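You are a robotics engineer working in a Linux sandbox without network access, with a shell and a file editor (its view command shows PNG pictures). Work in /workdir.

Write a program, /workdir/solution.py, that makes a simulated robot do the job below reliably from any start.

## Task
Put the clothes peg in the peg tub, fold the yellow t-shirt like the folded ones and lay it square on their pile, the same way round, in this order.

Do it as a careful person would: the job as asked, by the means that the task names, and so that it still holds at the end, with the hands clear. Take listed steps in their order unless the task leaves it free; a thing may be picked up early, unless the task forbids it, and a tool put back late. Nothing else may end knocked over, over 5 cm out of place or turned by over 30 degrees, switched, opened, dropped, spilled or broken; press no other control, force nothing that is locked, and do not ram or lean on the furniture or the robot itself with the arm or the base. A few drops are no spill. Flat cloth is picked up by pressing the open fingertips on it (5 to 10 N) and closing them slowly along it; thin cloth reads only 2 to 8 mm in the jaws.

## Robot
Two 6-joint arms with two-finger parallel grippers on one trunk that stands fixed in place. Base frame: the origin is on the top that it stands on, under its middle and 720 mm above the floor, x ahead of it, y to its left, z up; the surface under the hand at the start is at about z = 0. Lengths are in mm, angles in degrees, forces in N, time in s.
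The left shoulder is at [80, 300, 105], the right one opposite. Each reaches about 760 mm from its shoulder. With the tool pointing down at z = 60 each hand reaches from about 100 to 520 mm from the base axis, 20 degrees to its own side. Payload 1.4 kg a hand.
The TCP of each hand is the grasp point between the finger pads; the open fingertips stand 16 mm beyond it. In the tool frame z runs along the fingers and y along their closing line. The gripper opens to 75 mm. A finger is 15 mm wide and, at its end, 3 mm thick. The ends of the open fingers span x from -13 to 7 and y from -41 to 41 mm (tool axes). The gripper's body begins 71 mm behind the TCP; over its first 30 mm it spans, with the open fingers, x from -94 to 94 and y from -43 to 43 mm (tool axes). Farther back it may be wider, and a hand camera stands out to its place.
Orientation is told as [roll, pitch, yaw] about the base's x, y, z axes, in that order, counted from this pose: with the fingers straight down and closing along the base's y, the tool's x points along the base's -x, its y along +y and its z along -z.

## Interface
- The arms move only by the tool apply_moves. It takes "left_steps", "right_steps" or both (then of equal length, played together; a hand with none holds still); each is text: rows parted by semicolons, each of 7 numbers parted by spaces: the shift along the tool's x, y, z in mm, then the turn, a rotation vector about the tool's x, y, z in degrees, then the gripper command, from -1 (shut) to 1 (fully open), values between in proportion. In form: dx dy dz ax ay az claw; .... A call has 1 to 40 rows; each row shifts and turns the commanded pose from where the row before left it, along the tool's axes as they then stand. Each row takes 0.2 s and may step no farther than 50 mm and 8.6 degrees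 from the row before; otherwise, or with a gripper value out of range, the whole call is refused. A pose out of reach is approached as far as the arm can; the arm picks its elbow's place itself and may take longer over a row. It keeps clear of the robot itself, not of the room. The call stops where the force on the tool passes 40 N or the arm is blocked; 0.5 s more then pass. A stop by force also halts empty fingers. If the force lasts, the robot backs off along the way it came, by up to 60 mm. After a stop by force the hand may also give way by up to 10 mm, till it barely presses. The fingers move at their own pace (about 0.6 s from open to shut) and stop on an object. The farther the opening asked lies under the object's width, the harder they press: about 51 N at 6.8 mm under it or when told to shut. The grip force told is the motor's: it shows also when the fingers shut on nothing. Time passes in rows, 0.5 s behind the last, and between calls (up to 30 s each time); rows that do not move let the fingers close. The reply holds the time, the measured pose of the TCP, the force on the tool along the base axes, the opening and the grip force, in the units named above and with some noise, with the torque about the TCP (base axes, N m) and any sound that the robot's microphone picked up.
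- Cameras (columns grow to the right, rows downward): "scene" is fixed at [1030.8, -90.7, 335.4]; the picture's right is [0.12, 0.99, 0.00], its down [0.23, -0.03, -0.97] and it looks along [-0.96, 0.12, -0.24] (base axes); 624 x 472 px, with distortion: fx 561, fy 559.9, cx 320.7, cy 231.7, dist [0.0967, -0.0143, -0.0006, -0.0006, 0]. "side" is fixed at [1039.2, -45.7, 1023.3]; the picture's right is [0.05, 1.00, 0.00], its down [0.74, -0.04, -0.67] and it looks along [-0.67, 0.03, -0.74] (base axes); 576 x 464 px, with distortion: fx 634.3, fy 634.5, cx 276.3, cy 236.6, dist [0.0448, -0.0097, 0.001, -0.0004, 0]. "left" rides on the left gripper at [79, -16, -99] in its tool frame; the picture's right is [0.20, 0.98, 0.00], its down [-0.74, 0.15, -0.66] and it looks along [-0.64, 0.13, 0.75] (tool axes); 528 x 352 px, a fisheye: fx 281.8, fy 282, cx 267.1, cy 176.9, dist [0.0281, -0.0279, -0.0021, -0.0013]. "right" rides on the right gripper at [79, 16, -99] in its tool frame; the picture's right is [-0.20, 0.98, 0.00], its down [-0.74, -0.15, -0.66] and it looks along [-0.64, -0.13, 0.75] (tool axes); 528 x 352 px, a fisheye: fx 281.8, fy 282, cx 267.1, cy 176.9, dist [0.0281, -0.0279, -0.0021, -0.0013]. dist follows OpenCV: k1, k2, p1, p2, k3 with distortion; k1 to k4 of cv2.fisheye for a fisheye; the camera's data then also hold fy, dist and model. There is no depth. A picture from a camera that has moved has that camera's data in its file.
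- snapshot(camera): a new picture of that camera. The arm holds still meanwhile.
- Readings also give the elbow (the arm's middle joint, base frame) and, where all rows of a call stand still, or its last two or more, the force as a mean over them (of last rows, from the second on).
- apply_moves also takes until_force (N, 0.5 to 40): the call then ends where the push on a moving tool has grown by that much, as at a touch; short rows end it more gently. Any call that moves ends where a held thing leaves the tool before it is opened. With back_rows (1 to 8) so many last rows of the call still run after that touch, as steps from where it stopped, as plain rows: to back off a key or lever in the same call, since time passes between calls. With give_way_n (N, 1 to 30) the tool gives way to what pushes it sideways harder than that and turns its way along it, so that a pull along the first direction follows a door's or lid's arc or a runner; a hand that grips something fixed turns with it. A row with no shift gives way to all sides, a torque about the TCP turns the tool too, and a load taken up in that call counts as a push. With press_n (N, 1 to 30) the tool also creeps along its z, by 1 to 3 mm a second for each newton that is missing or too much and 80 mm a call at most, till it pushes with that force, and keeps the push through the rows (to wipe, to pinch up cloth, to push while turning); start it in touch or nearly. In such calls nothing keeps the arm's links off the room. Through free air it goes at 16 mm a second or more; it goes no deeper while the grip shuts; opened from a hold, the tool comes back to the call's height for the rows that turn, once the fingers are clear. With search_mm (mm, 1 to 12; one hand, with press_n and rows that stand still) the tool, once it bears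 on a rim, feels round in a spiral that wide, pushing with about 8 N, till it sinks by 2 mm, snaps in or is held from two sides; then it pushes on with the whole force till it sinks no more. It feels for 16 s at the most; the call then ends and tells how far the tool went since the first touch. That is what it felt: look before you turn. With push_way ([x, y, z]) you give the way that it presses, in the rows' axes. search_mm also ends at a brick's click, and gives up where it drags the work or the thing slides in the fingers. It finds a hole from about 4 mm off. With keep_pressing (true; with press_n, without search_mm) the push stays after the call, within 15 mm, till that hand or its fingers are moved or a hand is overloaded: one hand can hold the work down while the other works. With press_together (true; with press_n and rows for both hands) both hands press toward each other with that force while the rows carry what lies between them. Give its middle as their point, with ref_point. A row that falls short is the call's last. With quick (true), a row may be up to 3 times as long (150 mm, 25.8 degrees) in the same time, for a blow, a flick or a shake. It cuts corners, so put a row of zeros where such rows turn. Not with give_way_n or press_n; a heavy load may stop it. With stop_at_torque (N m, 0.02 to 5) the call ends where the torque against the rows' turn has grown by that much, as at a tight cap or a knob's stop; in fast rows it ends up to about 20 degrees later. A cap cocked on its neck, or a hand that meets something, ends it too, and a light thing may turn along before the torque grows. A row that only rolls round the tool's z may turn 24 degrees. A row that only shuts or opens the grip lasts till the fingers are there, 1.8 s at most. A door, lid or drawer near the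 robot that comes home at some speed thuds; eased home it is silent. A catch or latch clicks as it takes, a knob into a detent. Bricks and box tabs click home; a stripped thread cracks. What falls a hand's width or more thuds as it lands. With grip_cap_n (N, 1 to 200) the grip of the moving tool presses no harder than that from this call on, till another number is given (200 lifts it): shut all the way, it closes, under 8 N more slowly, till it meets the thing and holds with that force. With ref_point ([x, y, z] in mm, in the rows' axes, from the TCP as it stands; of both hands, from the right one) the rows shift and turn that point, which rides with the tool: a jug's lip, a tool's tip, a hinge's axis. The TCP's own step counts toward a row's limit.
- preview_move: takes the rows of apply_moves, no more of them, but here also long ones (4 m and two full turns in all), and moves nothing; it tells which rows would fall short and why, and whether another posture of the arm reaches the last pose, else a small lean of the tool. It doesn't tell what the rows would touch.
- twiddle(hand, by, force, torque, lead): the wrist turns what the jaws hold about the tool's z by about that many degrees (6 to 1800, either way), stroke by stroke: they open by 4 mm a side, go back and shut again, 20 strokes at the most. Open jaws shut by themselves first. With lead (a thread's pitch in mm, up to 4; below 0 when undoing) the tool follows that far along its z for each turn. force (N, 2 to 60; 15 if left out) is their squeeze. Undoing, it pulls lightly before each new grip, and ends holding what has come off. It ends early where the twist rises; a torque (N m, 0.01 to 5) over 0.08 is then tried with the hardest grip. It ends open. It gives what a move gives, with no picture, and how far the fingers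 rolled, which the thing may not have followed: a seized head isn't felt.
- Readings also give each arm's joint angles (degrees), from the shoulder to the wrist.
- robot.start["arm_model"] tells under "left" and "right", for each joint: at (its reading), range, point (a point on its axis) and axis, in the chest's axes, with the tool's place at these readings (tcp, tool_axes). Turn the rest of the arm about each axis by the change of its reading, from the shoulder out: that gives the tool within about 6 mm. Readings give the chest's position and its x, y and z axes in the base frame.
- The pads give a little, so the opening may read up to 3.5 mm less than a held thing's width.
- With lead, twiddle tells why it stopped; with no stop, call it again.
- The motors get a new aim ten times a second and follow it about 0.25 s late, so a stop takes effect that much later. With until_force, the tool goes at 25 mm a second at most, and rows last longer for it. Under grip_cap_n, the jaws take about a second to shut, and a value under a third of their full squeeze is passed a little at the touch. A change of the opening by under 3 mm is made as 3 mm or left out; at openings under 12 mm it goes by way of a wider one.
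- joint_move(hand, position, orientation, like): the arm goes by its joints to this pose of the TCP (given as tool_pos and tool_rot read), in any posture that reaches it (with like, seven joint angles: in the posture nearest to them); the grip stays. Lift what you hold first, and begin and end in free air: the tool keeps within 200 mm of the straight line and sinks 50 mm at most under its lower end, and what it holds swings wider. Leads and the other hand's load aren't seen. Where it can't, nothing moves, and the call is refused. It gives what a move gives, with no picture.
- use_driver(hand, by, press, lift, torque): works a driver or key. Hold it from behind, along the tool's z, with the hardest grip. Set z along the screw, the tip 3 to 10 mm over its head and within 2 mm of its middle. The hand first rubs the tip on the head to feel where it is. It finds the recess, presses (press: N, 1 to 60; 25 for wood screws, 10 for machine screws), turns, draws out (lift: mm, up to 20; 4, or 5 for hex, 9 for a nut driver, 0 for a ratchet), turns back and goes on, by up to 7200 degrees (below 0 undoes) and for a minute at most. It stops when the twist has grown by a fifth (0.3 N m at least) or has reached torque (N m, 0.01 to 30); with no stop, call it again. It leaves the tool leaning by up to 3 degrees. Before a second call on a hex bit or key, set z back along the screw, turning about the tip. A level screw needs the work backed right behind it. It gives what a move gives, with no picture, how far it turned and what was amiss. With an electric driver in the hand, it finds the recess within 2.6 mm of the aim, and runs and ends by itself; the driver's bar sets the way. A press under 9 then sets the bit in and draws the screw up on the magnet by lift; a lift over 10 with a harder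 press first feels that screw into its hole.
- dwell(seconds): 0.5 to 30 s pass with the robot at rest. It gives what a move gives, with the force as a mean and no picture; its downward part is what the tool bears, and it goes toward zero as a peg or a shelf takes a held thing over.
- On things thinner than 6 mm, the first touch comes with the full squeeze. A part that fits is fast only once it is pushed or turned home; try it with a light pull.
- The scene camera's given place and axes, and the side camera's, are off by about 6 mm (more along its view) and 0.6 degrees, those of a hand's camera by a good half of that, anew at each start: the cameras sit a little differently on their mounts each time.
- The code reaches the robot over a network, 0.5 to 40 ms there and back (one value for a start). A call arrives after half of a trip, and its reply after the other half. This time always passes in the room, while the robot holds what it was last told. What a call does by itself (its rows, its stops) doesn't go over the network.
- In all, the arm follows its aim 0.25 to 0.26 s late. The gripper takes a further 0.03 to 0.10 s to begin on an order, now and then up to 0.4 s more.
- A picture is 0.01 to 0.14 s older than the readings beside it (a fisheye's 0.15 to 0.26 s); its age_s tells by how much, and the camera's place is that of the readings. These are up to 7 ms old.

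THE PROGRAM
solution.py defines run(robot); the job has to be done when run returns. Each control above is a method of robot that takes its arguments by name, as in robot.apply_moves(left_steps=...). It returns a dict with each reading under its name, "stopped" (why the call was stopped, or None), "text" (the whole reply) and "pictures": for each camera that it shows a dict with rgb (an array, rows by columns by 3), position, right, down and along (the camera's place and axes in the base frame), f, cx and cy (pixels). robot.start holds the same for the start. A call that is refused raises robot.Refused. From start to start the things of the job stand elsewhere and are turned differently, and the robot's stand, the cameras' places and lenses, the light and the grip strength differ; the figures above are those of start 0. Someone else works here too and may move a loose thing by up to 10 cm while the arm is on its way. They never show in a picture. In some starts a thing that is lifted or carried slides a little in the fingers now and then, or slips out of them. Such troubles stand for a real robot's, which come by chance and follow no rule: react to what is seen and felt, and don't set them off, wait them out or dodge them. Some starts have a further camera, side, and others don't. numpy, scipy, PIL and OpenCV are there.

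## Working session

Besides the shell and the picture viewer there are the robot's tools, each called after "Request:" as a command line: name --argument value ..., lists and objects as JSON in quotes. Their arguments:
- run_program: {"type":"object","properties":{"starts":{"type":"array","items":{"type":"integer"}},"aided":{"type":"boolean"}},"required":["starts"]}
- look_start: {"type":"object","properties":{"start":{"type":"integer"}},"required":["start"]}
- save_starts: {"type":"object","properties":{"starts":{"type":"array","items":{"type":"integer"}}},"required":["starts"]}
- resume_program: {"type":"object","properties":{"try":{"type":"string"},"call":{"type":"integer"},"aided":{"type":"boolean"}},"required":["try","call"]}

Start 0 reads:
clock: 0.0
left_tool_pos: [397.5, 296.4, 114.3]
left_tool_rot: [-0.3, 1.0, 0.1]
left_ft_force: [-0.1, 1.2, 0.0]
left_wrist_torque: [-0.03, -0.04, 0.02]
left_opening: 75.0
left_finger_force: 0.0
left_joint angles: [0.4, 25.6, 0.0, 75.8, 79.6, 89.6, 0.5]
left_elbow: [194.0, 298.9, 343.0]
right_tool_pos: [395.9, -296.6, 121.0]
right_tool_rot: [0.3, 2.3, 0.1]
right_ft_force: [-0.2, -0.1, -0.1]
right_wrist_torque: [0.03, 0.03, -0.02]
right_opening: 75.0
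right_finger_force: 0.1
right_joint angles: [0.4, 26.5, 0.0, 73.1, 82.7, 89.7, 0.2]
right_elbow: [198.0, -299.0, 341.0]
chest position: [-0.2, -0.2, 105.2]
chest axes: [[1.0, 0.0, 0.0], [0.0, 1.0, 0.0], [0.0, 0.0, 1.0]]
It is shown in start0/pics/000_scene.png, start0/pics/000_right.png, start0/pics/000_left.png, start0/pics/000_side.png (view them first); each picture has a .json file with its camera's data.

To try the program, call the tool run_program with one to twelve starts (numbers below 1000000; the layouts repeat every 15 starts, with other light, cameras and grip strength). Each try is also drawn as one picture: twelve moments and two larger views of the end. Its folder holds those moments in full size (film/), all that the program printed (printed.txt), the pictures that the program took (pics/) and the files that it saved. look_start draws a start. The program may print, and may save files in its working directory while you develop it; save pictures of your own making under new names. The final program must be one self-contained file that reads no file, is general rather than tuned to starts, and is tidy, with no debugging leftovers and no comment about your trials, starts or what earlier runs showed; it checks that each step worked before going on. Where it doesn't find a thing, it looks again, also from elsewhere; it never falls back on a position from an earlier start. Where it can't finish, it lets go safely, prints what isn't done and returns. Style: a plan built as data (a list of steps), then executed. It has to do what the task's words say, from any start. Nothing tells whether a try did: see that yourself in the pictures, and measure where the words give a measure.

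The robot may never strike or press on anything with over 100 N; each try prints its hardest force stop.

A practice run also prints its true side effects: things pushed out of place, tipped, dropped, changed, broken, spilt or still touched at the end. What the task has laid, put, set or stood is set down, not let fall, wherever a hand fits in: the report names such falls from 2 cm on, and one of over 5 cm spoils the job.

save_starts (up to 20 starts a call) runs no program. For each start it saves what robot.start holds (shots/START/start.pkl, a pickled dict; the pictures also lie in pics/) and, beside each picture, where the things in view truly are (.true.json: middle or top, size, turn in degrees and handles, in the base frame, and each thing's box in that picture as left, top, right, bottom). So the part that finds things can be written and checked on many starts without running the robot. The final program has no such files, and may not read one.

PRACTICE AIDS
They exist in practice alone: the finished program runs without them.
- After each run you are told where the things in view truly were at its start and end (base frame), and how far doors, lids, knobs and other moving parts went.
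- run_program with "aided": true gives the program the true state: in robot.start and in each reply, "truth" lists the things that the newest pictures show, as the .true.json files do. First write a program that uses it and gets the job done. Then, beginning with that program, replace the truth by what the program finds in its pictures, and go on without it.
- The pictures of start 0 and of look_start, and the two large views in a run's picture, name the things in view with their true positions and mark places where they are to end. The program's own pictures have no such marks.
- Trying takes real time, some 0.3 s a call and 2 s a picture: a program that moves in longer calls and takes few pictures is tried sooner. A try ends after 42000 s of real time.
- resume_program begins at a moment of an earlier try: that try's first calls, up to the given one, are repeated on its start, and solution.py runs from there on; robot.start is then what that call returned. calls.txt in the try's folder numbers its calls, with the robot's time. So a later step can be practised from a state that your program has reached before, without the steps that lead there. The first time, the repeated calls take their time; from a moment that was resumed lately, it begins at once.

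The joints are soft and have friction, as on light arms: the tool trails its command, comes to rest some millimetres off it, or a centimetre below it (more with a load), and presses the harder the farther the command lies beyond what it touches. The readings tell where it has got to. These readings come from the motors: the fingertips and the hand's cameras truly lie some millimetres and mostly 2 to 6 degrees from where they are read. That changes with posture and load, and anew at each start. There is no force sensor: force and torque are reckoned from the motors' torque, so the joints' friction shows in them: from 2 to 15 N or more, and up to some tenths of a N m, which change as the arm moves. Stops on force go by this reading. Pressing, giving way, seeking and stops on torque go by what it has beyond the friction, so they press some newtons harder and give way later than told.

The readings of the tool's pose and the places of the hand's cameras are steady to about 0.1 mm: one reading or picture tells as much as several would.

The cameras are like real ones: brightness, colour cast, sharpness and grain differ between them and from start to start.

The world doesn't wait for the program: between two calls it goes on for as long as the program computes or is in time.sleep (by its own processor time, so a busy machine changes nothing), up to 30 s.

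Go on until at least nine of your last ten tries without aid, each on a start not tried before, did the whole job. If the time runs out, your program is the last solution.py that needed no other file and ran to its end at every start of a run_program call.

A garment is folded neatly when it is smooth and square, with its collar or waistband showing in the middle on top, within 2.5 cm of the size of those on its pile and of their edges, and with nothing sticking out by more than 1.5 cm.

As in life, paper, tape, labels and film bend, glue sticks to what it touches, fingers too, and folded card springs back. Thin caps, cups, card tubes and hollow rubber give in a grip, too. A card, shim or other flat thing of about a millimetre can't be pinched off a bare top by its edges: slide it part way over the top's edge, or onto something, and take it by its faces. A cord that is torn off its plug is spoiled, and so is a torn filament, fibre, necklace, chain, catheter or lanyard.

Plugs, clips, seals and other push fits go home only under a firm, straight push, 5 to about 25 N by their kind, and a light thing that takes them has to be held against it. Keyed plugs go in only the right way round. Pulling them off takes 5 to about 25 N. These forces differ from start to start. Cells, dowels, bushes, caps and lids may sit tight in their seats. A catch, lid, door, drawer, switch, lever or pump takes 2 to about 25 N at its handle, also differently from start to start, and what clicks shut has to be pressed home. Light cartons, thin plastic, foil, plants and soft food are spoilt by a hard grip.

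```bash
cd /workdir; ls -laR . | head -60; cat start0/pics/*.json; nproc; free -g; python3 -c "import cv2, scipy, numpy, sys; print(cv2.__version__, scipy.__version__, numpy.__version__, sys.version)"
```

```text
.:
total 16
drwxr-xr-x  4 agent agent 4096 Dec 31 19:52 .
drwxr-xr-x 22 root  root  4096 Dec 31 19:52 ..
drwxr-xr-x  2 agent agent 4096 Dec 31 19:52 pics
drwxr-xr-x  3 agent agent 4096 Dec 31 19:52 start0

./pics:
total 8
drwxr-xr-x 2 agent agent 4096 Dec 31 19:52 .
drwxr-xr-x 4 agent agent 4096 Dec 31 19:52 ..

./start0:
total 12
drwxr-xr-x 3 agent agent 4096 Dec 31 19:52 .
drwxr-xr-x 4 agent agent 4096 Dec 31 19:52 ..
drwxr-xr-x 2 agent agent 4096 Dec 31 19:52 pics

./start0/pics:
total 1308
drwxr-xr-x 2 agent agent   4096 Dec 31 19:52 .
drwxr-xr-x 3 agent agent   4096 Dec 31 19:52 ..
-rw-r--r-- 1 agent agent    274 Jan  1  1970 000_left.json
-rw-r--r-- 1 agent agent 278293 Jan  1  1970 000_left.png
-rw-r--r-- 1 agent agent    274 Jan  1  1970 000_right.json
-rw-r--r-- 1 agent agent 240140 Jan  1  1970 000_right.png
-rw-r--r-- 1 agent agent    274 Jan  1  1970 000_scene.json
-rw-r--r-- 1 agent agent 409706 Jan  1  1970 000_scene.png
-rw-r--r-- 1 agent agent    274 Jan  1  1970 000_side.json
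-rw-r--r-- 1 agent agent 377779 Jan  1  1970 000_side.png
{"position": [320.8, 280.1, 216.2], "right": [-0.2027, 0.9792, -0.0023], "down": [0.7501, 0.1568, 0.6425], "along": [0.6295, 0.1285, -0.7663], "f": 281.8, "cx": 267.1, "cy": 176.9, "fy": 282.0, "dist": [0.0281, -0.0279, -0.0021, -0.0013], "model": "fisheye", "age_s": 0.168}{"position": [321.9, -281.7, 223.8], "right": [0.2025, 0.9793, -0.0029], "down": [0.7645, -0.1563, 0.6254], "along": [0.612, -0.1289, -0.7803], "f": 281.8, "cx": 267.1, "cy": 176.9, "fy": 282.0, "dist": [0.0281, -0.0279, -0.0021, -0.0013], "model": "fisheye", "age_s": 0.19}{"position": [1030.8, -90.7, 335.4], "right": [0.1187, 0.9929, 0.0], "down": [0.2345, -0.028, -0.9717], "along": [-0.9648, 0.1153, -0.2362], "f": 561.0, "cx": 320.7, "cy": 231.7, "fy": 559.9, "dist": [0.0967, -0.0143, -0.0006, -0.0006, 0], "model": "radial", "age_s": 0.028}{"position": [1039.2, -45.7, 1023.3], "right": [0.0515, 0.9987, 0.0], "down": [0.7384, -0.0381, -0.6732], "along": [-0.6723, 0.0347, -0.7394], "f": 634.3, "cx": 276.3, "cy": 236.6, "fy": 634.5, "dist": [0.0448, -0.0097, 0.001, -0.0004, 0], "model": "radial", "age_s": 0.044}2
               total        used        free      shared  buff/cache   available
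Mem:               3           0           3           0           0           3
Swap:              0           0           0
4.12.0 1.16.1 2.3.5 3.13.15 (main, Aug  5 2026, 12:25:43) [GCC 15.3.0]
```

View /workdir/start0/pics/000_scene.png

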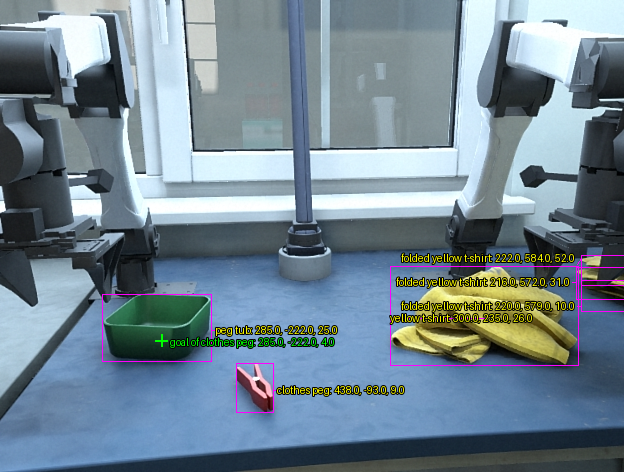

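View /workdir/start0/pics/000_side.png

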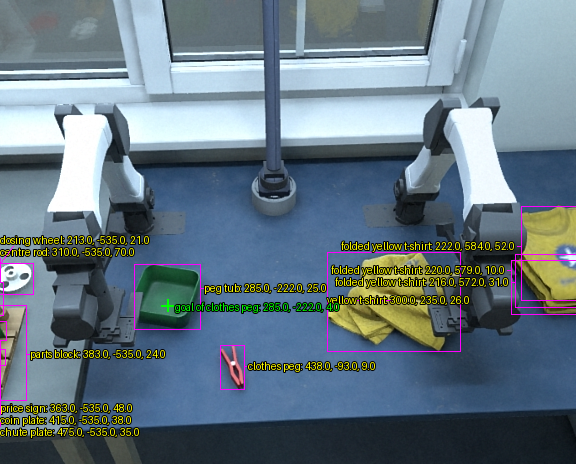

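View /workdir/start0/pics/000_left.png

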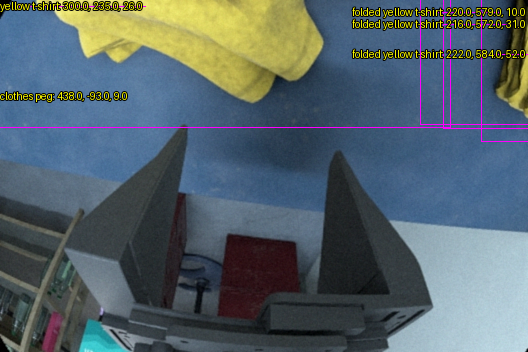

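View /workdir/start0/pics/000_right.png

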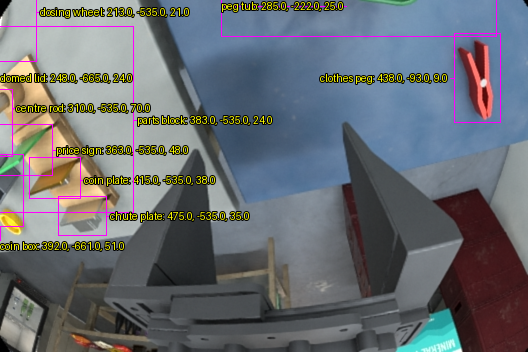

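Request:
save_starts --starts '[0,1,2,3,4,5,6,7,8,9,10,11,12,13,14,15,16,17,18,19]'

```text
shots/0: start.pkl, pics/000_scene.true.json, pics/000_right.true.json, pics/000_left.true.json, pics/000_side.true.json
shots/1: start.pkl, pics/000_scene.true.json, pics/000_right.true.json, pics/000_left.true.json, pics/000_side.true.json
shots/2: start.pkl, pics/000_scene.true.json, pics/000_right.true.json, pics/000_left.true.json, pics/000_side.true.json
shots/3: start.pkl, pics/000_scene.true.json, pics/000_right.true.json, pics/000_left.true.json, pics/000_side.true.json
shots/4: start.pkl, pics/000_scene.true.json, pics/000_right.true.json, pics/000_left.true.json, pics/000_side.true.json
shots/5: start.pkl, pics/000_scene.true.json, pics/000_right.true.json, pics/000_left.true.json, pics/000_side.true.json
shots/6: start.pkl, pics/000_scene.true.json, pics/000_right.true.json, pics/000_left.true.json, pics/000_side.true.json
shots/7: start.pkl, pics/000_scene.true.json, pics/000_right.true.json, pics/000_left.true.json, pics/000_side.true.json
shots/8: start.pkl, pics/000_scene.true.json, pics/000_right.true.json, pics/000_left.true.json, pics/000_side.true.json
shots/9: start.pkl, pics/000_scene.true.json, pics/000_right.true.json, pics/000_left.true.json, pics/000_side.true.json
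shots/10: start.pkl, pics/000_scene.true.json, pics/000_right.true.json, pics/000_left.true.json, pics/000_side.true.json
shots/11: start.pkl, pics/000_scene.true.json, pics/000_right.true.json, pics/000_left.true.json, pics/000_side.true.json
shots/12: start.pkl, pics/000_scene.true.json, pics/000_right.true.json, pics/000_left.true.json, pics/000_side.true.json
shots/13: start.pkl, pics/000_scene.true.json, pics/000_right.true.json, pics/000_left.true.json, pics/000_side.true.json
shots/14: start.pkl, pics/000_scene.true.json, pics/000_right.true.json, pics/000_left.true.json, pics/000_side.true.json
shots/15: start.pkl, pics/000_scene.true.json, pics/000_right.true.json, pics/000_left.true.json, pics/000_side.true.json
shots/16: start.pkl, pics/000_scene.true.json, pics/000_right.true.json, pics/000_left.true.json, pics/000_side.true.json
shots/17: start.pkl, pics/000_scene.true.json, pics/000_right.true.json, pics/000_left.true.json, pics/000_side.true.json
shots/18: start.pkl, pics/000_scene.true.json, pics/000_right.true.json, pics/000_left.true.json, pics/000_side.true.json
shots/19: start.pkl, pics/000_scene.true.json, pics/000_right.true.json, pics/000_left.true.json, pics/000_side.true.json
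```

```bash
cd /workdir; ls -R shots/0 shots/1; cat shots/0/pics/000_side.true.json; echo; python3 -c "
import pickle
s=pickle.load(open('shots/0/start.pkl','rb'))
for k,v in s.items():
    if k=='pictures':
        for c,p in v.items(): print(c,{a:(b if a!='rgb' else b.shape) for a,b in p.items()})
    else: print(k,v)
"
```

```text
shots/0:
pics
start.pkl

shots/0/pics:
000_left.json
000_left.png
000_left.true.json
000_right.json
000_right.png
000_right.true.json
000_scene.json
000_scene.png
000_scene.true.json
000_side.json
000_side.png
000_side.true.json

shots/1:
pics
start.pkl

shots/1/pics:
000_left.json
000_left.png
000_left.true.json
000_right.json
000_right.png
000_right.true.json
000_scene.json
000_scene.png
000_scene.true.json
000_side.json
000_side.png
000_side.true.json
{"time_s": 0.0, "things": [{"name": "clothes peg", "centre": [438.0, -93.0, 9.0], "size": [82.0, 27.0, 17.0], "yaw": 17.0, "tilt": 0, "foot_top_z": [0.0, 17.0], "box": [220, 345, 244, 389]}, {"name": "tub", "top": [285.0, -222.0, 4.0], "size": [101.0, 101.0], "yaw": 76.0}, {"name": "yellow t-shirt", "centre": [300.0, 235.0, 26.0], "corners": [[192.0, 183.0, 3.0], [336.0, 90.0, 8.0], [418.0, 287.0, 5.0], [273.0, 366.0, 30.0]], "top_z": 80.0, "own_corners": [[351.0, 266.0, 6.0], [332.0, 216.0, 2.0], [285.0, 267.0, 1.0], [324.0, 91.0, 7.0]], "lies_open": 0.21, "neck": [266.0, 191.0, 2.0], "box": [327, 252, 460, 351]}, {"name": "peg tub", "centre": [285.0, -222.0, 25.0], "size": [115.0, 115.0, 50.0], "yaw": 76.0, "tilt": 0, "foot_top_z": [0.0, 50.0], "box": [134, 264, 200, 329]}, {"name": "price sign", "centre": [363.0, -535.0, 48.0], "size": [50.0, 3.0, 62.0], "yaw": 90.0, "tilt": 0, "foot_top_z": [17.0, 79.0], "box": [-27, 321, 6, 340]}, {"name": "coin plate", "centre": [415.0, -535.0, 38.0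], "size": [65.0, 17.0, 42.0], "yaw": 90.0, "tilt": 1, "foot_top_z": [17.0, 59.0], "box": [-27, 349, 5, 365]}, {"name": "parts block", "centre": [383.0, -535.0, 24.0], "size": [80.0, 190.0, 27.0], "yaw": 90.0, "tilt": 0, "foot_top_z": [10.0, 37.0], "box": [-28, 305, 26, 400]}, {"name": "centre rod", "centre": [310.0, -535.0, 70.0], "size": [16.0, 14.0, 105.0], "yaw": 90.0, "tilt": 0, "foot_top_z": [17.0, 122.0], "box": [-19, 282, 3, 315]}, {"name": "chute plate", "centre": [475.0, -535.0, 35.0], "size": [65.0, 26.0, 38.0], "yaw": 90.0, "tilt": 3, "foot_top_z": [16.0, 55.0], "box": [-28, 378, -3, 398]}, {"name": "dosing wheel", "centre": [213.0, -535.0, 21.0], "size": [72.0, 72.0, 22.0], "yaw": 90.0, "tilt": 0, "foot_top_z": [10.0, 32.0], "box": [-6, 263, 33, 294]}, {"name": "folded yellow t-shirt", "centre": [216.0, 572.0, 31.0], "size": [215.0, 244.0, 21.0], "yaw": 102.0, "tilt": 0, "foot_top_z": [19.0, 43.0], "box": [515, 254, 579, 307]}, {"name": "folded yellow t-shirt", "centre": [222.0, 584.0, 52.0], "size": [215.0, 244.0, 21.0], "yaw": 101.0, "tilt": 0, "foot_top_z": [41.0, 62.0], "box": [521, 206, 579, 300]}, {"name": "folded yellow t-shirt", "centre": [220.0, 579.0, 10.0], "size": [215.0, 244.0, 21.0], "yaw": 99.0, "tilt": 0, "foot_top_z": [-2.0, 22.0], "box": [511, 260, 579, 314]}, {"name": "coin box", "centre": [392.0, -661.0, 51.0], "size": [65.0, 33.0, 81.0], "yaw": 105.0, "tilt": 0, "foot_top_z": [10.0, 91.0]}, {"name": "domed lid", "centre": [248.0, -665.0, 24.0], "size": [88.0, 88.0, 27.0], "yaw": 90.0, "tilt": 0, "foot_top_z": [10.0, 37.0]}]}
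stopped None
text clock: 0.0
left_tool_pos: [397.5, 296.4, 114.3]
left_tool_rot: [-0.3, 1.0, 0.1]
left_ft_force: [-0.1, 1.2, 0.0]
left_wrist_torque: [-0.03, -0.04, 0.02]
left_opening: 75.0
left_finger_force: 0.0
left_joint angles: [0.4, 25.6, 0.0, 75.8, 79.6, 89.6, 0.5]
left_elbow: [194.0, 298.9, 343.0]
right_tool_pos: [395.9, -296.6, 121.0]
right_tool_rot: [0.3, 2.3, 0.1]
right_ft_force: [-0.2, -0.1, -0.1]
right_wrist_torque: [0.03, 0.03, -0.02]
right_opening: 75.0
right_finger_force: 0.1
right_joint angles: [0.4, 26.5, 0.0, 73.1, 82.7, 89.7, 0.2]
right_elbow: [198.0, -299.0, 341.0]
chest position: [-0.2, -0.2, 105.2]
chest axes: [[1.0, 0.0, 0.0], [0.0, 1.0, 0.0], [0.0, 0.0, 1.0]]
clock 0.0
left_tool_pos [397.5, 296.4, 114.3]
left_tool_rot [-0.3, 1.0, 0.1]
left_ft_force [-0.1, 1.2, 0.0]
left_wrist_torque [-0.03, -0.04, 0.02]
left_opening 75.0
left_finger_force 0.0
left_joint angles [0.4, 25.6, 0.0, 75.8, 79.6, 89.6, 0.5]
left_elbow [194.0, 298.9, 343.0]
right_tool_pos [395.9, -296.6, 121.0]
right_tool_rot [0.3, 2.3, 0.1]
right_ft_force [-0.2, -0.1, -0.1]
right_wrist_torque [0.03, 0.03, -0.02]
right_opening 75.0
right_finger_force 0.1
right_joint angles [0.4, 26.5, 0.0, 73.1, 82.7, 89.7, 0.2]
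right_elbow [198.0, -299.0, 341.0]
chest position [-0.2, -0.2, 105.2]
chest axes [[1.0, 0.0, 0.0], [0.0, 1.0, 0.0], [0.0, 0.0, 1.0]]
scene {'position': array([1030.8,  -90.7,  335.4]), 'right': array([0.1187, 0.9929, 0.    ]), 'down': array([ 0.2345, -0.028 , -0.9717]), 'along': array([-0.9648,  0.1153, -0.2362]), 'f': 561.0, 'cx': 320.7, 'cy': 231.7, 'fy': 559.9, 'dist': array([ 0.0967, -0.0143, -0.0006, -0.0006,  0.    ]), 'model': 'radial', 'age_s': 0.028, 'rgb': (472, 624, 3)}
right {'position': array([ 321.9, -281.7,  223.8]), 'right': array([ 0.2025,  0.9793, -0.0029]), 'down': array([ 0.7645, -0.1563,  0.6254]), 'along': array([ 0.612 , -0.1289, -0.7803]), 'f': 281.8, 'cx': 267.1, 'cy': 176.9, 'fy': 282.0, 'dist': array([ 0.0281, -0.0279, -0.0021, -0.0013]), 'model': 'fisheye', 'age_s': 0.19, 'rgb': (352, 528, 3)}
left {'position': array([320.8, 280.1, 216.2]), 'right': array([-0.2027,  0.9792, -0.0023]), 'down': array([0.7501, 0.1568, 0.6425]), 'along': array([ 0.6295,  0.1285, -0.7663]), 'f': 281.8, 'cx': 267.1, 'cy': 176.9, 'fy': 282.0, 'dist': array([ 0.0281, -0.0279, -0.0021, -0.0013]), 'model': 'fisheye', 'age_s': 0.168, 'rgb': (352, 528, 3)}
side {'position': array([1039.2,  -45.7, 1023.3]), 'right': array([0.0515, 0.9987, 0.    ]), 'down': array([ 0.7384, -0.0381, -0.6732]), 'along': array([-0.6723,  0.0347, -0.7394]), 'f': 634.3, 'cx': 276.3, 'cy': 236.6, 'fy': 634.5, 'dist': array([ 0.0448, -0.0097,  0.001 , -0.0004,  0.    ]), 'model': 'radial', 'age_s': 0.044, 'rgb': (464, 576, 3)}
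arm_model {'left': {'at': [0.4, 25.56, 0.0, 75.83, 79.63, 89.64, 0.47], 'range': [[-148.0, 173.0], [-88.0, 118.0], [0.0, 0.0], [2.0, 175.0], [-88.0, 88.0], [2.0, 178.0], [-118.0, 118.0]], 'point': [[60.0, 300.0, -40.9], [80.0, 299.8, 0.0], [80.0, 299.8, 0.0], [193.9, 299.0, 238.2], [445.9, 297.3, 248.7], [484.1, 297.0, 174.0], [444.0, 297.1, 139.4]], 'axis': [[0.0, 0.0, -1.0], [0.007, 1.0, 0.0], [0.0, 0.0, 0.0], [0.007, 1.0, 0.0], [0.007, 1.0, 0.0], [0.9998, -0.007, -0.0177], [0.0177, 0.0061, 0.9998]], 'slides': [False, False, False, False, False, False, False], 'tcp': [397.7, 296.3, 9.2], 'tool_axes': [[-0.9998, -0.0012, 0.0177], [-0.0013, 1.0, -0.0061], [-0.0177, -0.0061, -0.9998]]}, 'right': {'at': [0.38, 26.53, 0.0, 73.09, 82.68, 89.68, 0.24], 'range': [[-148.0, 173.0], [-88.0, 118.0], [0.0, 0.0], [2.0, 175.0], [-88.0, 88.0], [2.0, 178.0], [-118.0, 118.0]], 'point': [[60.0, -300.0, -40.9], [80.0, -299.8, 0.0], [80.0, -299.8, 0.0], [197.9, -299.1, 236.2], [449.5, -297.4, 254.5], [486.0, -297.2, 179.0], [445.1, -297.3, 145.3]], 'axis': [[0.0, 0.0, 1.0], [-0.0066, 1.0, 0.0], [0.0, 0.0, 0.0], [-0.0066, 1.0, 0.0], [-0.0066, 1.0, 0.0], [-0.9992, -0.0066, 0.0401], [-0.0401, 0.0053, -0.9992]], 'slides': [False, False, False, False, False, False, False], 'tcp': [395.9, -296.7, 16.1], 'tool_axes': [[-0.9992, -0.0024, 0.0401], [-0.0021, 1.0, 0.0054], [-0.0401, 0.0053, -0.9992]]}}
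```

```bash
cd /workdir; mkdir -p dev view; cat > dev/mont.py <<'E'
import cv2, numpy as np
def mont(ims, cols, size=None, labels=None):
    out=[]
    if size is None: size=(ims[0].shape[1], ims[0].shape[0])
    for i,im in enumerate(ims):
        im=cv2.resize(im,size,interpolation=cv2.INTER_AREA) if im is not None else np.zeros((size[1],size[0],3),np.uint8)
        if im.ndim==2: im=cv2.cvtColor(im,cv2.COLOR_GRAY2BGR)
        if labels: 
            cv2.putText(im,str(labels[i]),(4,16),0,0.5,(0,0,0),3); cv2.putText(im,str(labels[i]),(4,16),0,0.5,(255,255,255),1)
        out.append(im)
    while len(out)%cols: out.append(np.zeros_like(out[0]))
    return np.vstack([np.hstack(out[i:i+cols]) for i in range(0,len(out),cols)])
E
python3 - <<'E'
import sys; sys.path.insert(0,'dev')
from mont import *
import json,glob,pickle
for cam in ['scene','side']:
    ims=[cv2.imread(f'shots/{s}/pics/000_{cam}.png') for s in range(16)]
    cv2.imwrite(f'view/{cam}.png',mont(ims,4,(480,370),list(range(16))))
for s in range(20):
    th={}
    for f in glob.glob(f'shots/{s}/pics/*.true.json'):
        for t in json.load(open(f))['things']:
            th[(t['name'],str(t.get('centre')))]=t
    st=pickle.load(open(f'shots/{s}/start.pkl','rb'))
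    print('==',s,list(st['pictures']), st['pictures']['scene']['position'], st['pictures']['scene']['rgb'].shape, st['pictures']['scene']['f'],st['left_tool_pos'],st['right_tool_pos'])
    for k,t in sorted(th.items()):
        if 'shirt' in k[0] or 'peg' in k[0]:
            print('   ',{a:b for a,b in t.items() if a not in('box','corners','own_corners','tilt')})
    print('    others',[(k[0],t.get('centre')) for k,t in th.items() if not('shirt' in k[0] or 'peg' in k[0] or k[0]=='tub')][:3])
E
```

```text
== 0 ['scene', 'right', 'left', 'side'] [1030.8  -90.7  335.4] (472, 624, 3) 561.0 [397.5, 296.4, 114.3] [395.9, -296.6, 121.0]
    {'name': 'clothes peg', 'centre': [438.0, -93.0, 9.0], 'size': [82.0, 27.0, 17.0], 'yaw': 17.0, 'foot_top_z': [0.0, 17.0]}
    {'name': 'folded yellow t-shirt', 'centre': [216.0, 572.0, 31.0], 'size': [215.0, 244.0, 21.0], 'yaw': 102.0, 'foot_top_z': [19.0, 43.0]}
    {'name': 'folded yellow t-shirt', 'centre': [220.0, 579.0, 10.0], 'size': [215.0, 244.0, 21.0], 'yaw': 99.0, 'foot_top_z': [-2.0, 22.0]}
    {'name': 'folded yellow t-shirt', 'centre': [222.0, 584.0, 52.0], 'size': [215.0, 244.0, 21.0], 'yaw': 101.0, 'foot_top_z': [41.0, 62.0]}
    {'name': 'peg tub', 'centre': [285.0, -222.0, 25.0], 'size': [115.0, 115.0, 50.0], 'yaw': 76.0, 'foot_top_z': [0.0, 50.0]}
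    {'name': 'yellow t-shirt', 'centre': [300.0, 235.0, 26.0], 'top_z': 80.0, 'lies_open': 0.21, 'neck': [266.0, 191.0, 2.0]}
    others [('price sign', [363.0, -535.0, 48.0]), ('coin plate', [415.0, -535.0, 38.0]), ('parts block', [383.0, -535.0, 24.0])]
== 1 ['scene', 'right', 'left', 'side'] [ 947.1 -210.4  420.6] (472, 624, 3) 601.8 [399.6, 296.4, 108.6] [399.2, -296.4, 118.9]
    {'name': 'clothes peg', 'centre': [396.0, -100.0, 9.0], 'size': [82.0, 27.0, 17.0], 'yaw': 107.0, 'foot_top_z': [0.0, 17.0]}
    {'name': 'folded yellow t-shirt', 'centre': [253.0, 509.0, 31.0], 'size': [215.0, 244.0, 21.0], 'yaw': 116.0, 'foot_top_z': [19.0, 43.0]}
    {'name': 'folded yellow t-shirt', 'centre': [255.0, 517.0, 10.0], 'size': [215.0, 244.0, 21.0], 'yaw': 113.0, 'foot_top_z': [-2.0, 22.0]}
    {'name': 'folded yellow t-shirt', 'centre': [256.0, 515.0, 52.0], 'size': [215.0, 244.0, 21.0], 'yaw': 115.0, 'foot_top_z': [41.0, 62.0]}
    {'name': 'peg tub', 'centre': [283.0, -115.0, 25.0], 'size': [115.0, 115.0, 50.0], 'yaw': -83.0, 'foot_top_z': [0.0, 50.0]}
    {'name': 'yellow t-shirt', 'centre': [275.0, 207.0, 26.0], 'top_z': 80.0, 'lies_open': 0.2, 'neck': [236.0, 167.0, 2.0]}
    others [('chute plate', [425.0, -585.0, 35.0]), ('coin plate', [365.0, -585.0, 38.0]), ('price sign', [313.0, -585.0, 48.0])]
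== 2 ['scene', 'right', 'left', 'side'] [983.7  78.5 376.4] (472, 624, 3) 533.1 [397.3, 296.7, 112.4] [399.0, -296.5, 118.5]
    {'name': 'clothes peg', 'centre': [441.0, -139.0, 9.0], 'size': [82.0, 27.0, 17.0], 'yaw': -84.0, 'foot_top_z': [0.0, 17.0]}
    {'name': 'folded yellow t-shirt', 'centre': [232.0, 532.0, 31.0], 'size': [215.0, 244.0, 21.0], 'yaw': 71.0, 'foot_top_z': [19.0, 43.0]}
    {'name': 'folded yellow t-shirt', 'centre': [237.0, 533.0, 52.0], 'size': [215.0, 244.0, 21.0], 'yaw': 70.0, 'foot_top_z': [41.0, 62.0]}
    {'name': 'folded yellow t-shirt', 'centre': [239.0, 534.0, 10.0], 'size': [215.0, 244.0, 21.0], 'yaw': 68.0, 'foot_top_z': [-2.0, 22.0]}
    {'name': 'peg tub', 'centre': [193.0, -6.0, 25.0], 'size': [115.0, 115.0, 50.0], 'yaw': 173.0, 'foot_top_z': [0.0, 50.0]}
    {'name': 'yellow t-shirt', 'centre': [290.0, 246.0, 26.0], 'top_z': 80.0, 'lies_open': 0.2, 'neck': [255.0, 203.0, 2.0]}
    others [('price sign', [363.0, -535.0, 48.0]), ('coin plate', [415.0, -535.0, 38.0]), ('parts block', [383.0, -535.0, 24.0])]
== 3 ['scene', 'right', 'left', 'side'] [1002.7   18.7  322.9] (472, 624, 3) 524.7 [396.0, 296.6, 112.5] [398.7, -296.4, 118.8]
    {'name': 'clothes peg', 'centre': [292.0, -249.0, 9.0], 'size': [82.0, 27.0, 17.0], 'yaw': -141.0, 'foot_top_z': [0.0, 17.0]}
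    {'name': 'folded yellow t-shirt', 'centre': [194.0, 530.0, 31.0], 'size': [215.0, 244.0, 21.0], 'yaw': 86.0, 'foot_top_z': [19.0, 43.0]}
    {'name': 'folded yellow t-shirt', 'centre': [198.0, 532.0, 52.0], 'size': [215.0, 244.0, 21.0], 'yaw': 85.0, 'foot_top_z': [41.0, 62.0]}
    {'name': 'folded yellow t-shirt', 'centre': [200.0, 538.0, 10.0], 'size': [215.0, 244.0, 21.0], 'yaw': 83.0, 'foot_top_z': [-2.0, 22.0]}
    {'name': 'peg tub', 'centre': [304.0, -72.0, 25.0], 'size': [115.0, 115.0, 50.0], 'yaw': 103.0, 'foot_top_z': [0.0, 50.0]}
    {'name': 'yellow t-shirt', 'centre': [313.0, 272.0, 26.0], 'top_z': 80.0, 'lies_open': 0.2, 'neck': [278.0, 229.0, 2.0]}
    others [('price sign', [363.0, -535.0, 48.0]), ('coin plate', [415.0, -535.0, 38.0]), ('parts block', [383.0, -535.0, 24.0])]
== 4 ['scene', 'right', 'left', 'side'] [ 920.4 -443.8  451.1] (472, 624, 3) 512.5 [397.8, 296.2, 111.1] [398.8, -296.3, 117.4]
    {'name': 'clothes peg', 'centre': [330.0, -42.0, 9.0], 'size': [82.0, 27.0, 17.0], 'yaw': 71.0, 'foot_top_z': [0.0, 17.0]}
    {'name': 'folded yellow t-shirt', 'centre': [238.0, 619.0, 31.0], 'size': [215.0, 244.0, 21.0], 'yaw': 61.0, 'foot_top_z': [19.0, 43.0]}
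    {'name': 'folded yellow t-shirt', 'centre': [244.0, 624.0, 52.0], 'size': [215.0, 244.0, 21.0], 'yaw': 60.0, 'foot_top_z': [41.0, 62.0]}
    {'name': 'folded yellow t-shirt', 'centre': [246.0, 622.0, 10.0], 'size': [215.0, 244.0, 21.0], 'yaw': 58.0, 'foot_top_z': [-2.0, 22.0]}
    {'name': 'peg tub', 'centre': [459.0, -180.0, 25.0], 'size': [115.0, 115.0, 50.0], 'yaw': 176.0, 'foot_top_z': [0.0, 50.0]}
    {'name': 'yellow t-shirt', 'centre': [303.0, 218.0, 26.0], 'top_z': 80.0, 'lies_open': 0.2, 'neck': [270.0, 173.0, 2.0]}
    others [('price sign', [363.0, -535.0, 48.0]), ('coin plate', [415.0, -535.0, 38.0]), ('parts block', [383.0, -535.0, 24.0])]
== 5 ['scene', 'right', 'left', 'side'] [1321.1  123.1  446.2] (472, 624, 3) 629.6 [391.7, 296.3, 116.0] [395.9, -296.7, 120.6]
    {'name': 'clothes peg', 'centre': [381.0, -64.0, 9.0], 'size': [82.0, 27.0, 17.0], 'yaw': -85.0, 'foot_top_z': [0.0, 17.0]}
    {'name': 'folded yellow t-shirt', 'centre': [211.0, 564.0, 31.0], 'size': [215.0, 244.0, 21.0], 'yaw': 121.0, 'foot_top_z': [19.0, 43.0]}
    {'name': 'folded yellow t-shirt', 'centre': [213.0, 570.0, 52.0], 'size': [215.0, 244.0, 21.0], 'yaw': 120.0, 'foot_top_z': [41.0, 62.0]}
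    {'name': 'folded yellow t-shirt', 'centre': [213.0, 572.0, 10.0], 'size': [215.0, 244.0, 21.0], 'yaw': 118.0, 'foot_top_z': [-2.0, 22.0]}
    {'name': 'peg tub', 'centre': [251.0, -104.0, 25.0], 'size': [115.0, 115.0, 50.0], 'yaw': -49.0, 'foot_top_z': [0.0, 50.0]}
    {'name': 'yellow t-shirt', 'centre': [300.0, 264.0, 26.0], 'top_z': 80.0, 'lies_open': 0.2, 'neck': [256.0, 230.0, 2.0]}
    others [('price sign', [363.0, -535.0, 48.0]), ('coin plate', [415.0, -535.0, 38.0]), ('parts block', [383.0, -535.0, 24.0])]
== 6 ['scene', 'right', 'left', 'side'] [1285.8  187.5  501.1] (472, 624, 3) 629.6 [398.8, 296.4, 122.8] [396.6, -296.4, 125.4]
    {'name': 'clothes peg', 'centre': [397.0, -127.0, 9.0], 'size': [82.0, 27.0, 17.0], 'yaw': 177.0, 'foot_top_z': [0.0, 17.0]}
    {'name': 'folded yellow t-shirt', 'centre': [311.0, 531.0, 31.0], 'size': [215.0, 244.0, 21.0], 'yaw': 82.0, 'foot_top_z': [19.0, 43.0]}
    {'name': 'folded yellow t-shirt', 'centre': [315.0, 529.0, 52.0], 'size': [215.0, 244.0, 21.0], 'yaw': 81.0, 'foot_top_z': [41.0, 62.0]}
    {'name': 'folded yellow t-shirt', 'centre': [317.0, 538.0, 10.0], 'size': [215.0, 244.0, 21.0], 'yaw': 80.0, 'foot_top_z': [-2.0, 22.0]}
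    {'name': 'peg tub', 'centre': [140.0, -86.0, 25.0], 'size': [115.0, 115.0, 50.0], 'yaw': 65.0, 'foot_top_z': [0.0, 50.0]}
    {'name': 'yellow t-shirt', 'centre': [302.0, 233.0, 26.0], 'top_z': 80.0, 'lies_open': 0.2, 'neck': [252.0, 208.0, 2.0]}
    others [('price sign', [363.0, -535.0, 48.0]), ('coin plate', [415.0, -535.0, 38.0]), ('parts block', [383.0, -535.0, 24.0])]
== 7 ['scene', 'right', 'left', 'side'] [995.8 221.8 563.8] (472, 624, 3) 629.6 [397.9, 296.7, 112.8] [187.5, -630.1, 118.7]
    {'name': 'clothes peg', 'centre': [348.0, -465.0, 9.0], 'size': [82.0, 27.0, 17.0], 'yaw': -73.0, 'foot_top_z': [0.0, 17.0]}
    {'name': 'folded yellow t-shirt', 'centre': [280.0, 337.0, 31.0], 'size': [215.0, 244.0, 21.0], 'yaw': 66.0, 'foot_top_z': [19.0, 43.0]}
    {'name': 'folded yellow t-shirt', 'centre': [285.0, 341.0, 52.0], 'size': [215.0, 244.0, 21.0], 'yaw': 65.0, 'foot_top_z': [41.0, 62.0]}
    {'name': 'folded yellow t-shirt', 'centre': [287.0, 339.0, 10.0], 'size': [215.0, 244.0, 21.0], 'yaw': 64.0, 'foot_top_z': [-2.0, 22.0]}
    {'name': 'peg tub', 'centre': [266.0, -316.0, 25.0], 'size': [115.0, 115.0, 50.0], 'yaw': 75.0, 'foot_top_z': [0.0, 50.0]}
    {'name': 'yellow t-shirt', 'centre': [206.0, -28.0, 26.0], 'top_z': 80.0, 'lies_open': 0.2, 'neck': [161.0, -61.0, 2.0]}
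    others [('centre rod', [260.0, -785.0, 70.0]), ('dosing wheel', [163.0, -785.0, 21.0]), ('price sign', [313.0, -785.0, 48.0])]
== 8 ['scene', 'right', 'left', 'side'] [1120.1   71.1  340.4] (472, 624, 3) 573.6 [397.1, 296.5, 104.3] [400.5, -296.1, 116.6]
    {'name': 'clothes peg', 'centre': [486.0, -260.0, 9.0], 'size': [82.0, 27.0, 17.0], 'yaw': 110.0, 'foot_top_z': [0.0, 17.0]}
    {'name': 'folded yellow t-shirt', 'centre': [259.0, 555.0, 31.0], 'size': [215.0, 244.0, 21.0], 'yaw': 67.0, 'foot_top_z': [19.0, 43.0]}
    {'name': 'folded yellow t-shirt', 'centre': [264.0, 559.0, 52.0], 'size': [215.0, 244.0, 21.0], 'yaw': 65.0, 'foot_top_z': [41.0, 62.0]}
    {'name': 'folded yellow t-shirt', 'centre': [266.0, 557.0, 10.0], 'size': [215.0, 244.0, 21.0], 'yaw': 64.0, 'foot_top_z': [-2.0, 22.0]}
    {'name': 'peg tub', 'centre': [327.0, -165.0, 25.0], 'size': [115.0, 115.0, 50.0], 'yaw': 27.0, 'foot_top_z': [0.0, 50.0]}
    {'name': 'yellow t-shirt', 'centre': [279.0, 263.0, 26.0], 'top_z': 80.0, 'lies_open': 0.21, 'neck': [232.0, 232.0, 2.0]}
    others [('price sign', [363.0, -535.0, 48.0]), ('coin plate', [415.0, -535.0, 38.0]), ('parts block', [383.0, -535.0, 24.0])]
== 9 ['scene', 'right', 'left', 'side'] [990.2 204.5 349.6] (472, 624, 3) 568.4 [398.5, 296.2, 109.1] [400.1, -297.1, 116.5]
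    {'name': 'clothes peg', 'centre': [426.0, -77.0, 9.0], 'size': [82.0, 27.0, 17.0], 'yaw': 175.0, 'foot_top_z': [0.0, 17.0]}
    {'name': 'folded yellow t-shirt', 'centre': [295.0, 644.0, 31.0], 'size': [215.0, 244.0, 21.0], 'yaw': 75.0, 'foot_top_z': [19.0, 43.0]}
    {'name': 'folded yellow t-shirt', 'centre': [301.0, 643.0, 52.0], 'size': [215.0, 244.0, 21.0], 'yaw': 73.0, 'foot_top_z': [41.0, 62.0]}
    {'name': 'folded yellow t-shirt', 'centre': [302.0, 647.0, 10.0], 'size': [215.0, 244.0, 21.0], 'yaw': 72.0, 'foot_top_z': [-2.0, 22.0]}
    {'name': 'peg tub', 'centre': [290.0, -122.0, 25.0], 'size': [115.0, 115.0, 50.0], 'yaw': 69.0, 'foot_top_z': [0.0, 50.0]}
    {'name': 'yellow t-shirt', 'centre': [203.0, 168.0, 26.0], 'top_z': 80.0, 'lies_open': 0.2, 'neck': [176.0, 120.0, 2.0]}
    others [('price sign', [363.0, -535.0, 48.0]), ('coin plate', [415.0, -535.0, 38.0]), ('parts block', [383.0, -535.0, 24.0])]
== 10 ['scene', 'right', 'left', 'side'] [ 930.6 -152.6  472.4] (472, 624, 3) 613.1 [399.2, 296.2, 113.8] [397.2, -297.7, 121.0]
    {'name': 'clothes peg', 'centre': [374.0, -14.0, 9.0], 'size': [82.0, 27.0, 17.0], 'yaw': 114.0, 'foot_top_z': [0.0, 17.0]}
    {'name': 'folded yellow t-shirt', 'centre': [173.0, 626.0, 31.0], 'size': [215.0, 244.0, 21.0], 'yaw': 88.0, 'foot_top_z': [19.0, 43.0]}
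    {'name': 'folded yellow t-shirt', 'centre': [177.0, 630.0, 52.0], 'size': [215.0, 244.0, 21.0], 'yaw': 87.0, 'foot_top_z': [41.0, 62.0]}
    {'name': 'folded yellow t-shirt', 'centre': [179.0, 634.0, 10.0], 'size': [215.0, 244.0, 21.0], 'yaw': 86.0, 'foot_top_z': [-2.0, 22.0]}
    {'name': 'peg tub', 'centre': [228.0, -201.0, 25.0], 'size': [115.0, 115.0, 50.0], 'yaw': 34.0, 'foot_top_z': [0.0, 50.0]}
    {'name': 'yellow t-shirt', 'centre': [216.0, 217.0, 26.0], 'top_z': 80.0, 'lies_open': 0.2, 'neck': [185.0, 170.0, 2.0]}
    others [('chute plate', [375.0, -535.0, 35.0]), ('coin plate', [315.0, -535.0, 38.0]), ('parts block', [283.0, -535.0, 24.0])]
== 11 ['scene', 'right', 'left', 'side'] [1069.6 -140.   353.7] (472, 624, 3) 605.4 [398.4, 296.6, 113.1] [398.3, -297.0, 120.3]
    {'name': 'clothes peg', 'centre': [265.0, -49.0, 9.0], 'size': [82.0, 27.0, 17.0], 'yaw': -107.0, 'foot_top_z': [0.0, 17.0]}
    {'name': 'folded yellow t-shirt', 'centre': [283.0, 489.0, 31.0], 'size': [215.0, 244.0, 21.0], 'yaw': 96.0, 'foot_top_z': [19.0, 43.0]}
    {'name': 'folded yellow t-shirt', 'centre': [288.0, 498.0, 10.0], 'size': [215.0, 244.0, 21.0], 'yaw': 94.0, 'foot_top_z': [-2.0, 22.0]}
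    {'name': 'folded yellow t-shirt', 'centre': [290.0, 500.0, 52.0], 'size': [215.0, 244.0, 21.0], 'yaw': 95.0, 'foot_top_z': [41.0, 62.0]}
    {'name': 'peg tub', 'centre': [407.0, -221.0, 25.0], 'size': [115.0, 115.0, 50.0], 'yaw': 109.0, 'foot_top_z': [0.0, 50.0]}
    {'name': 'yellow t-shirt', 'centre': [321.0, 227.0, 26.0], 'top_z': 80.0, 'lies_open': 0.2, 'neck': [298.0, 176.0, 2.0]}
    others [('price sign', [363.0, -535.0, 48.0]), ('coin plate', [415.0, -535.0, 38.0]), ('parts block', [383.0, -535.0, 24.0])]
== 12 ['scene', 'right', 'left', 'side'] [977.8  53.7 441.8] (472, 624, 3) 549.2 [399.3, 297.0, 115.2] [395.9, -296.5, 121.8]
    {'name': 'clothes peg', 'centre': [420.0, -144.0, 9.0], 'size': [82.0, 27.0, 17.0], 'yaw': -140.0, 'foot_top_z': [0.0, 17.0]}
    {'name': 'folded yellow t-shirt', 'centre': [204.0, 546.0, 31.0], 'size': [215.0, 244.0, 21.0], 'yaw': 112.0, 'foot_top_z': [19.0, 43.0]}
    {'name': 'folded yellow t-shirt', 'centre': [207.0, 551.0, 10.0], 'size': [215.0, 244.0, 21.0], 'yaw': 109.0, 'foot_top_z': [-2.0, 22.0]}
    {'name': 'folded yellow t-shirt', 'centre': [208.0, 552.0, 52.0], 'size': [215.0, 244.0, 21.0], 'yaw': 111.0, 'foot_top_z': [41.0, 62.0]}
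    {'name': 'peg tub', 'centre': [239.0, -137.0, 25.0], 'size': [115.0, 115.0, 50.0], 'yaw': 77.0, 'foot_top_z': [0.0, 50.0]}
    {'name': 'yellow t-shirt', 'centre': [257.0, 174.0, 26.0], 'top_z': 80.0, 'lies_open': 0.2, 'neck': [230.0, 126.0, 2.0]}
    others [('price sign', [363.0, -535.0, 48.0]), ('coin plate', [415.0, -535.0, 38.0]), ('parts block', [383.0, -535.0, 24.0])]
== 13 ['scene', 'right', 'left', 'side'] [983.1  73.8 506.3] (472, 624, 3) 629.6 [399.1, 295.9, 118.5] [397.3, -296.3, 125.3]
    {'name': 'clothes peg', 'centre': [417.0, -224.0, 9.0], 'size': [82.0, 27.0, 17.0], 'yaw': -88.0, 'foot_top_z': [0.0, 17.0]}
    {'name': 'folded yellow t-shirt', 'centre': [341.0, 583.0, 31.0], 'size': [215.0, 244.0, 21.0], 'yaw': 110.0, 'foot_top_z': [19.0, 43.0]}
    {'name': 'folded yellow t-shirt', 'centre': [343.0, 588.0, 10.0], 'size': [215.0, 244.0, 21.0], 'yaw': 108.0, 'foot_top_z': [-2.0, 22.0]}
    {'name': 'folded yellow t-shirt', 'centre': [345.0, 590.0, 52.0], 'size': [215.0, 244.0, 21.0], 'yaw': 109.0, 'foot_top_z': [41.0, 62.0]}
    {'name': 'peg tub', 'centre': [357.0, -58.0, 25.0], 'size': [115.0, 115.0, 50.0], 'yaw': 11.0, 'foot_top_z': [0.0, 50.0]}
    {'name': 'yellow t-shirt', 'centre': [217.0, 256.0, 26.0], 'top_z': 80.0, 'lies_open': 0.2, 'neck': [189.0, 209.0, 2.0]}
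    others [('price sign', [363.0, -535.0, 48.0]), ('coin plate', [415.0, -535.0, 38.0]), ('parts block', [383.0, -535.0, 24.0])]
== 14 ['scene', 'right', 'left', 'side'] [1013.6  240.8  320.8] (472, 624, 3) 579.1 [396.1, 296.3, 109.2] [399.8, -296.9, 117.1]
    {'name': 'clothes peg', 'centre': [390.0, -262.0, 9.0], 'size': [82.0, 27.0, 17.0], 'yaw': -143.0, 'foot_top_z': [0.0, 17.0]}
    {'name': 'folded yellow t-shirt', 'centre': [316.0, 229.0, 31.0], 'size': [215.0, 244.0, 21.0], 'yaw': 96.0, 'foot_top_z': [19.0, 43.0]}
    {'name': 'folded yellow t-shirt', 'centre': [320.0, 238.0, 10.0], 'size': [215.0, 244.0, 21.0], 'yaw': 93.0, 'foot_top_z': [-2.0, 22.0]}
    {'name': 'folded yellow t-shirt', 'centre': [323.0, 239.0, 52.0], 'size': [215.0, 244.0, 21.0], 'yaw': 94.0, 'foot_top_z': [41.0, 62.0]}
    {'name': 'peg tub', 'centre': [250.0, -352.0, 25.0], 'size': [115.0, 115.0, 50.0], 'yaw': -83.0, 'foot_top_z': [0.0, 50.0]}
    {'name': 'yellow t-shirt', 'centre': [203.0, -73.0, 26.0], 'top_z': 80.0, 'lies_open': 0.2, 'neck': [157.0, -105.0, 2.0]}
    others []
== 15 ['scene', 'right', 'left', 'side'] [ 997.5 -144.1  433.5] (472, 624, 3) 582.0 [397.7, 296.2, 113.8] [395.9, -296.6, 121.4]
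    {'name': 'clothes peg', 'centre': [438.0, -93.0, 9.0], 'size': [82.0, 27.0, 17.0], 'yaw': 17.0, 'foot_top_z': [0.0, 17.0]}
    {'name': 'folded yellow t-shirt', 'centre': [216.0, 572.0, 31.0], 'size': [215.0, 244.0, 21.0], 'yaw': 102.0, 'foot_top_z': [19.0, 43.0]}
    {'name': 'folded yellow t-shirt', 'centre': [220.0, 579.0, 10.0], 'size': [215.0, 244.0, 21.0], 'yaw': 99.0, 'foot_top_z': [-2.0, 22.0]}
    {'name': 'folded yellow t-shirt', 'centre': [222.0, 584.0, 52.0], 'size': [215.0, 244.0, 21.0], 'yaw': 101.0, 'foot_top_z': [41.0, 62.0]}
    {'name': 'peg tub', 'centre': [285.0, -222.0, 25.0], 'size': [115.0, 115.0, 50.0], 'yaw': 76.0, 'foot_top_z': [0.0, 50.0]}
    {'name': 'yellow t-shirt', 'centre': [300.0, 235.0, 26.0], 'top_z': 80.0, 'lies_open': 0.21, 'neck': [266.0, 191.0, 2.0]}
    others [('price sign', [363.0, -535.0, 48.0]), ('coin plate', [415.0, -535.0, 38.0]), ('parts block', [383.0, -535.0, 24.0])]
== 16 ['scene', 'right', 'left', 'side'] [ 913.6 -260.2  470.1] (472, 624, 3) 579.0 [399.3, 296.5, 108.4] [399.3, -296.6, 119.0]
    {'name': 'clothes peg', 'centre': [396.0, -100.0, 9.0], 'size': [82.0, 27.0, 17.0], 'yaw': 107.0, 'foot_top_z': [0.0, 17.0]}
    {'name': 'folded yellow t-shirt', 'centre': [253.0, 509.0, 31.0], 'size': [215.0, 244.0, 21.0], 'yaw': 116.0, 'foot_top_z': [19.0, 43.0]}
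    {'name': 'folded yellow t-shirt', 'centre': [255.0, 517.0, 10.0], 'size': [215.0, 244.0, 21.0], 'yaw': 113.0, 'foot_top_z': [-2.0, 22.0]}
    {'name': 'folded yellow t-shirt', 'centre': [256.0, 515.0, 52.0], 'size': [215.0, 244.0, 21.0], 'yaw': 115.0, 'foot_top_z': [41.0, 62.0]}
    {'name': 'peg tub', 'centre': [283.0, -115.0, 25.0], 'size': [115.0, 115.0, 50.0], 'yaw': -83.0, 'foot_top_z': [0.0, 50.0]}
    {'name': 'yellow t-shirt', 'centre': [275.0, 207.0, 26.0], 'top_z': 80.0, 'lies_open': 0.2, 'neck': [236.0, 167.0, 2.0]}
    others [('chute plate', [425.0, -585.0, 35.0]), ('coin plate', [365.0, -585.0, 38.0]), ('price sign', [313.0, -585.0, 48.0])]
== 17 ['scene', 'right', 'left', 'side'] [1255.  -313.8  553.5] (472, 624, 3) 629.6 [397.4, 296.6, 112.1] [399.0, -296.5, 118.5]
    {'name': 'clothes peg', 'centre': [441.0, -139.0, 9.0], 'size': [82.0, 27.0, 17.0], 'yaw': -84.0, 'foot_top_z': [0.0, 17.0]}
    {'name': 'folded yellow t-shirt', 'centre': [232.0, 532.0, 31.0], 'size': [215.0, 244.0, 21.0], 'yaw': 71.0, 'foot_top_z': [19.0, 43.0]}
    {'name': 'folded yellow t-shirt', 'centre': [237.0, 533.0, 52.0], 'size': [215.0, 244.0, 21.0], 'yaw': 70.0, 'foot_top_z': [41.0, 62.0]}
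    {'name': 'folded yellow t-shirt', 'centre': [239.0, 534.0, 10.0], 'size': [215.0, 244.0, 21.0], 'yaw': 68.0, 'foot_top_z': [-2.0, 22.0]}
    {'name': 'peg tub', 'centre': [193.0, -6.0, 25.0], 'size': [115.0, 115.0, 50.0], 'yaw': 173.0, 'foot_top_z': [0.0, 50.0]}
    {'name': 'yellow t-shirt', 'centre': [290.0, 246.0, 26.0], 'top_z': 80.0, 'lies_open': 0.2, 'neck': [255.0, 203.0, 2.0]}
    others [('price sign', [363.0, -535.0, 48.0]), ('coin plate', [415.0, -535.0, 38.0]), ('parts block', [383.0, -535.0, 24.0])]
== 18 ['scene', 'right', 'left', 'side'] [ 990.4 -141.8  321.2] (472, 624, 3) 538.1 [396.0, 296.5, 112.5] [398.6, -296.5, 118.9]
    {'name': 'clothes peg', 'centre': [292.0, -249.0, 9.0], 'size': [82.0, 27.0, 17.0], 'yaw': -141.0, 'foot_top_z': [0.0, 17.0]}
    {'name': 'folded yellow t-shirt', 'centre': [194.0, 530.0, 31.0], 'size': [215.0, 244.0, 21.0], 'yaw': 86.0, 'foot_top_z': [19.0, 43.0]}
    {'name': 'folded yellow t-shirt', 'centre': [198.0, 532.0, 52.0], 'size': [215.0, 244.0, 21.0], 'yaw': 85.0, 'foot_top_z': [41.0, 62.0]}
    {'name': 'folded yellow t-shirt', 'centre': [200.0, 538.0, 10.0], 'size': [215.0, 244.0, 21.0], 'yaw': 83.0, 'foot_top_z': [-2.0, 22.0]}
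    {'name': 'peg tub', 'centre': [304.0, -72.0, 25.0], 'size': [115.0, 115.0, 50.0], 'yaw': 103.0, 'foot_top_z': [0.0, 50.0]}
    {'name': 'yellow t-shirt', 'centre': [313.0, 272.0, 26.0], 'top_z': 80.0, 'lies_open': 0.2, 'neck': [278.0, 229.0, 2.0]}
    others [('price sign', [363.0, -535.0, 48.0]), ('coin plate', [415.0, -535.0, 38.0]), ('parts block', [383.0, -535.0, 24.0])]
== 19 ['scene', 'right', 'left', 'side'] [1321.3 -294.   636.6] (472, 624, 3) 629.6 [398.2, 296.3, 111.2] [398.7, -296.4, 117.3]
    {'name': 'clothes peg', 'centre': [330.0, -42.0, 9.0], 'size': [82.0, 27.0, 17.0], 'yaw': 71.0, 'foot_top_z': [0.0, 17.0]}
    {'name': 'folded yellow t-shirt', 'centre': [238.0, 619.0, 31.0], 'size': [215.0, 244.0, 21.0], 'yaw': 61.0, 'foot_top_z': [19.0, 43.0]}
    {'name': 'folded yellow t-shirt', 'centre': [244.0, 624.0, 52.0], 'size': [215.0, 244.0, 21.0], 'yaw': 60.0, 'foot_top_z': [41.0, 62.0]}
    {'name': 'folded yellow t-shirt', 'centre': [246.0, 622.0, 10.0], 'size': [215.0, 244.0, 21.0], 'yaw': 58.0, 'foot_top_z': [-2.0, 22.0]}
    {'name': 'peg tub', 'centre': [459.0, -180.0, 25.0], 'size': [115.0, 115.0, 50.0], 'yaw': 176.0, 'foot_top_z': [0.0, 50.0]}
    {'name': 'yellow t-shirt', 'centre': [303.0, 218.0, 26.0], 'top_z': 80.0, 'lies_open': 0.2, 'neck': [270.0, 173.0, 2.0]}
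    others [('price sign', [363.0, -535.0, 48.0]), ('coin plate', [415.0, -535.0, 38.0]), ('parts block', [383.0, -535.0, 24.0])]
```

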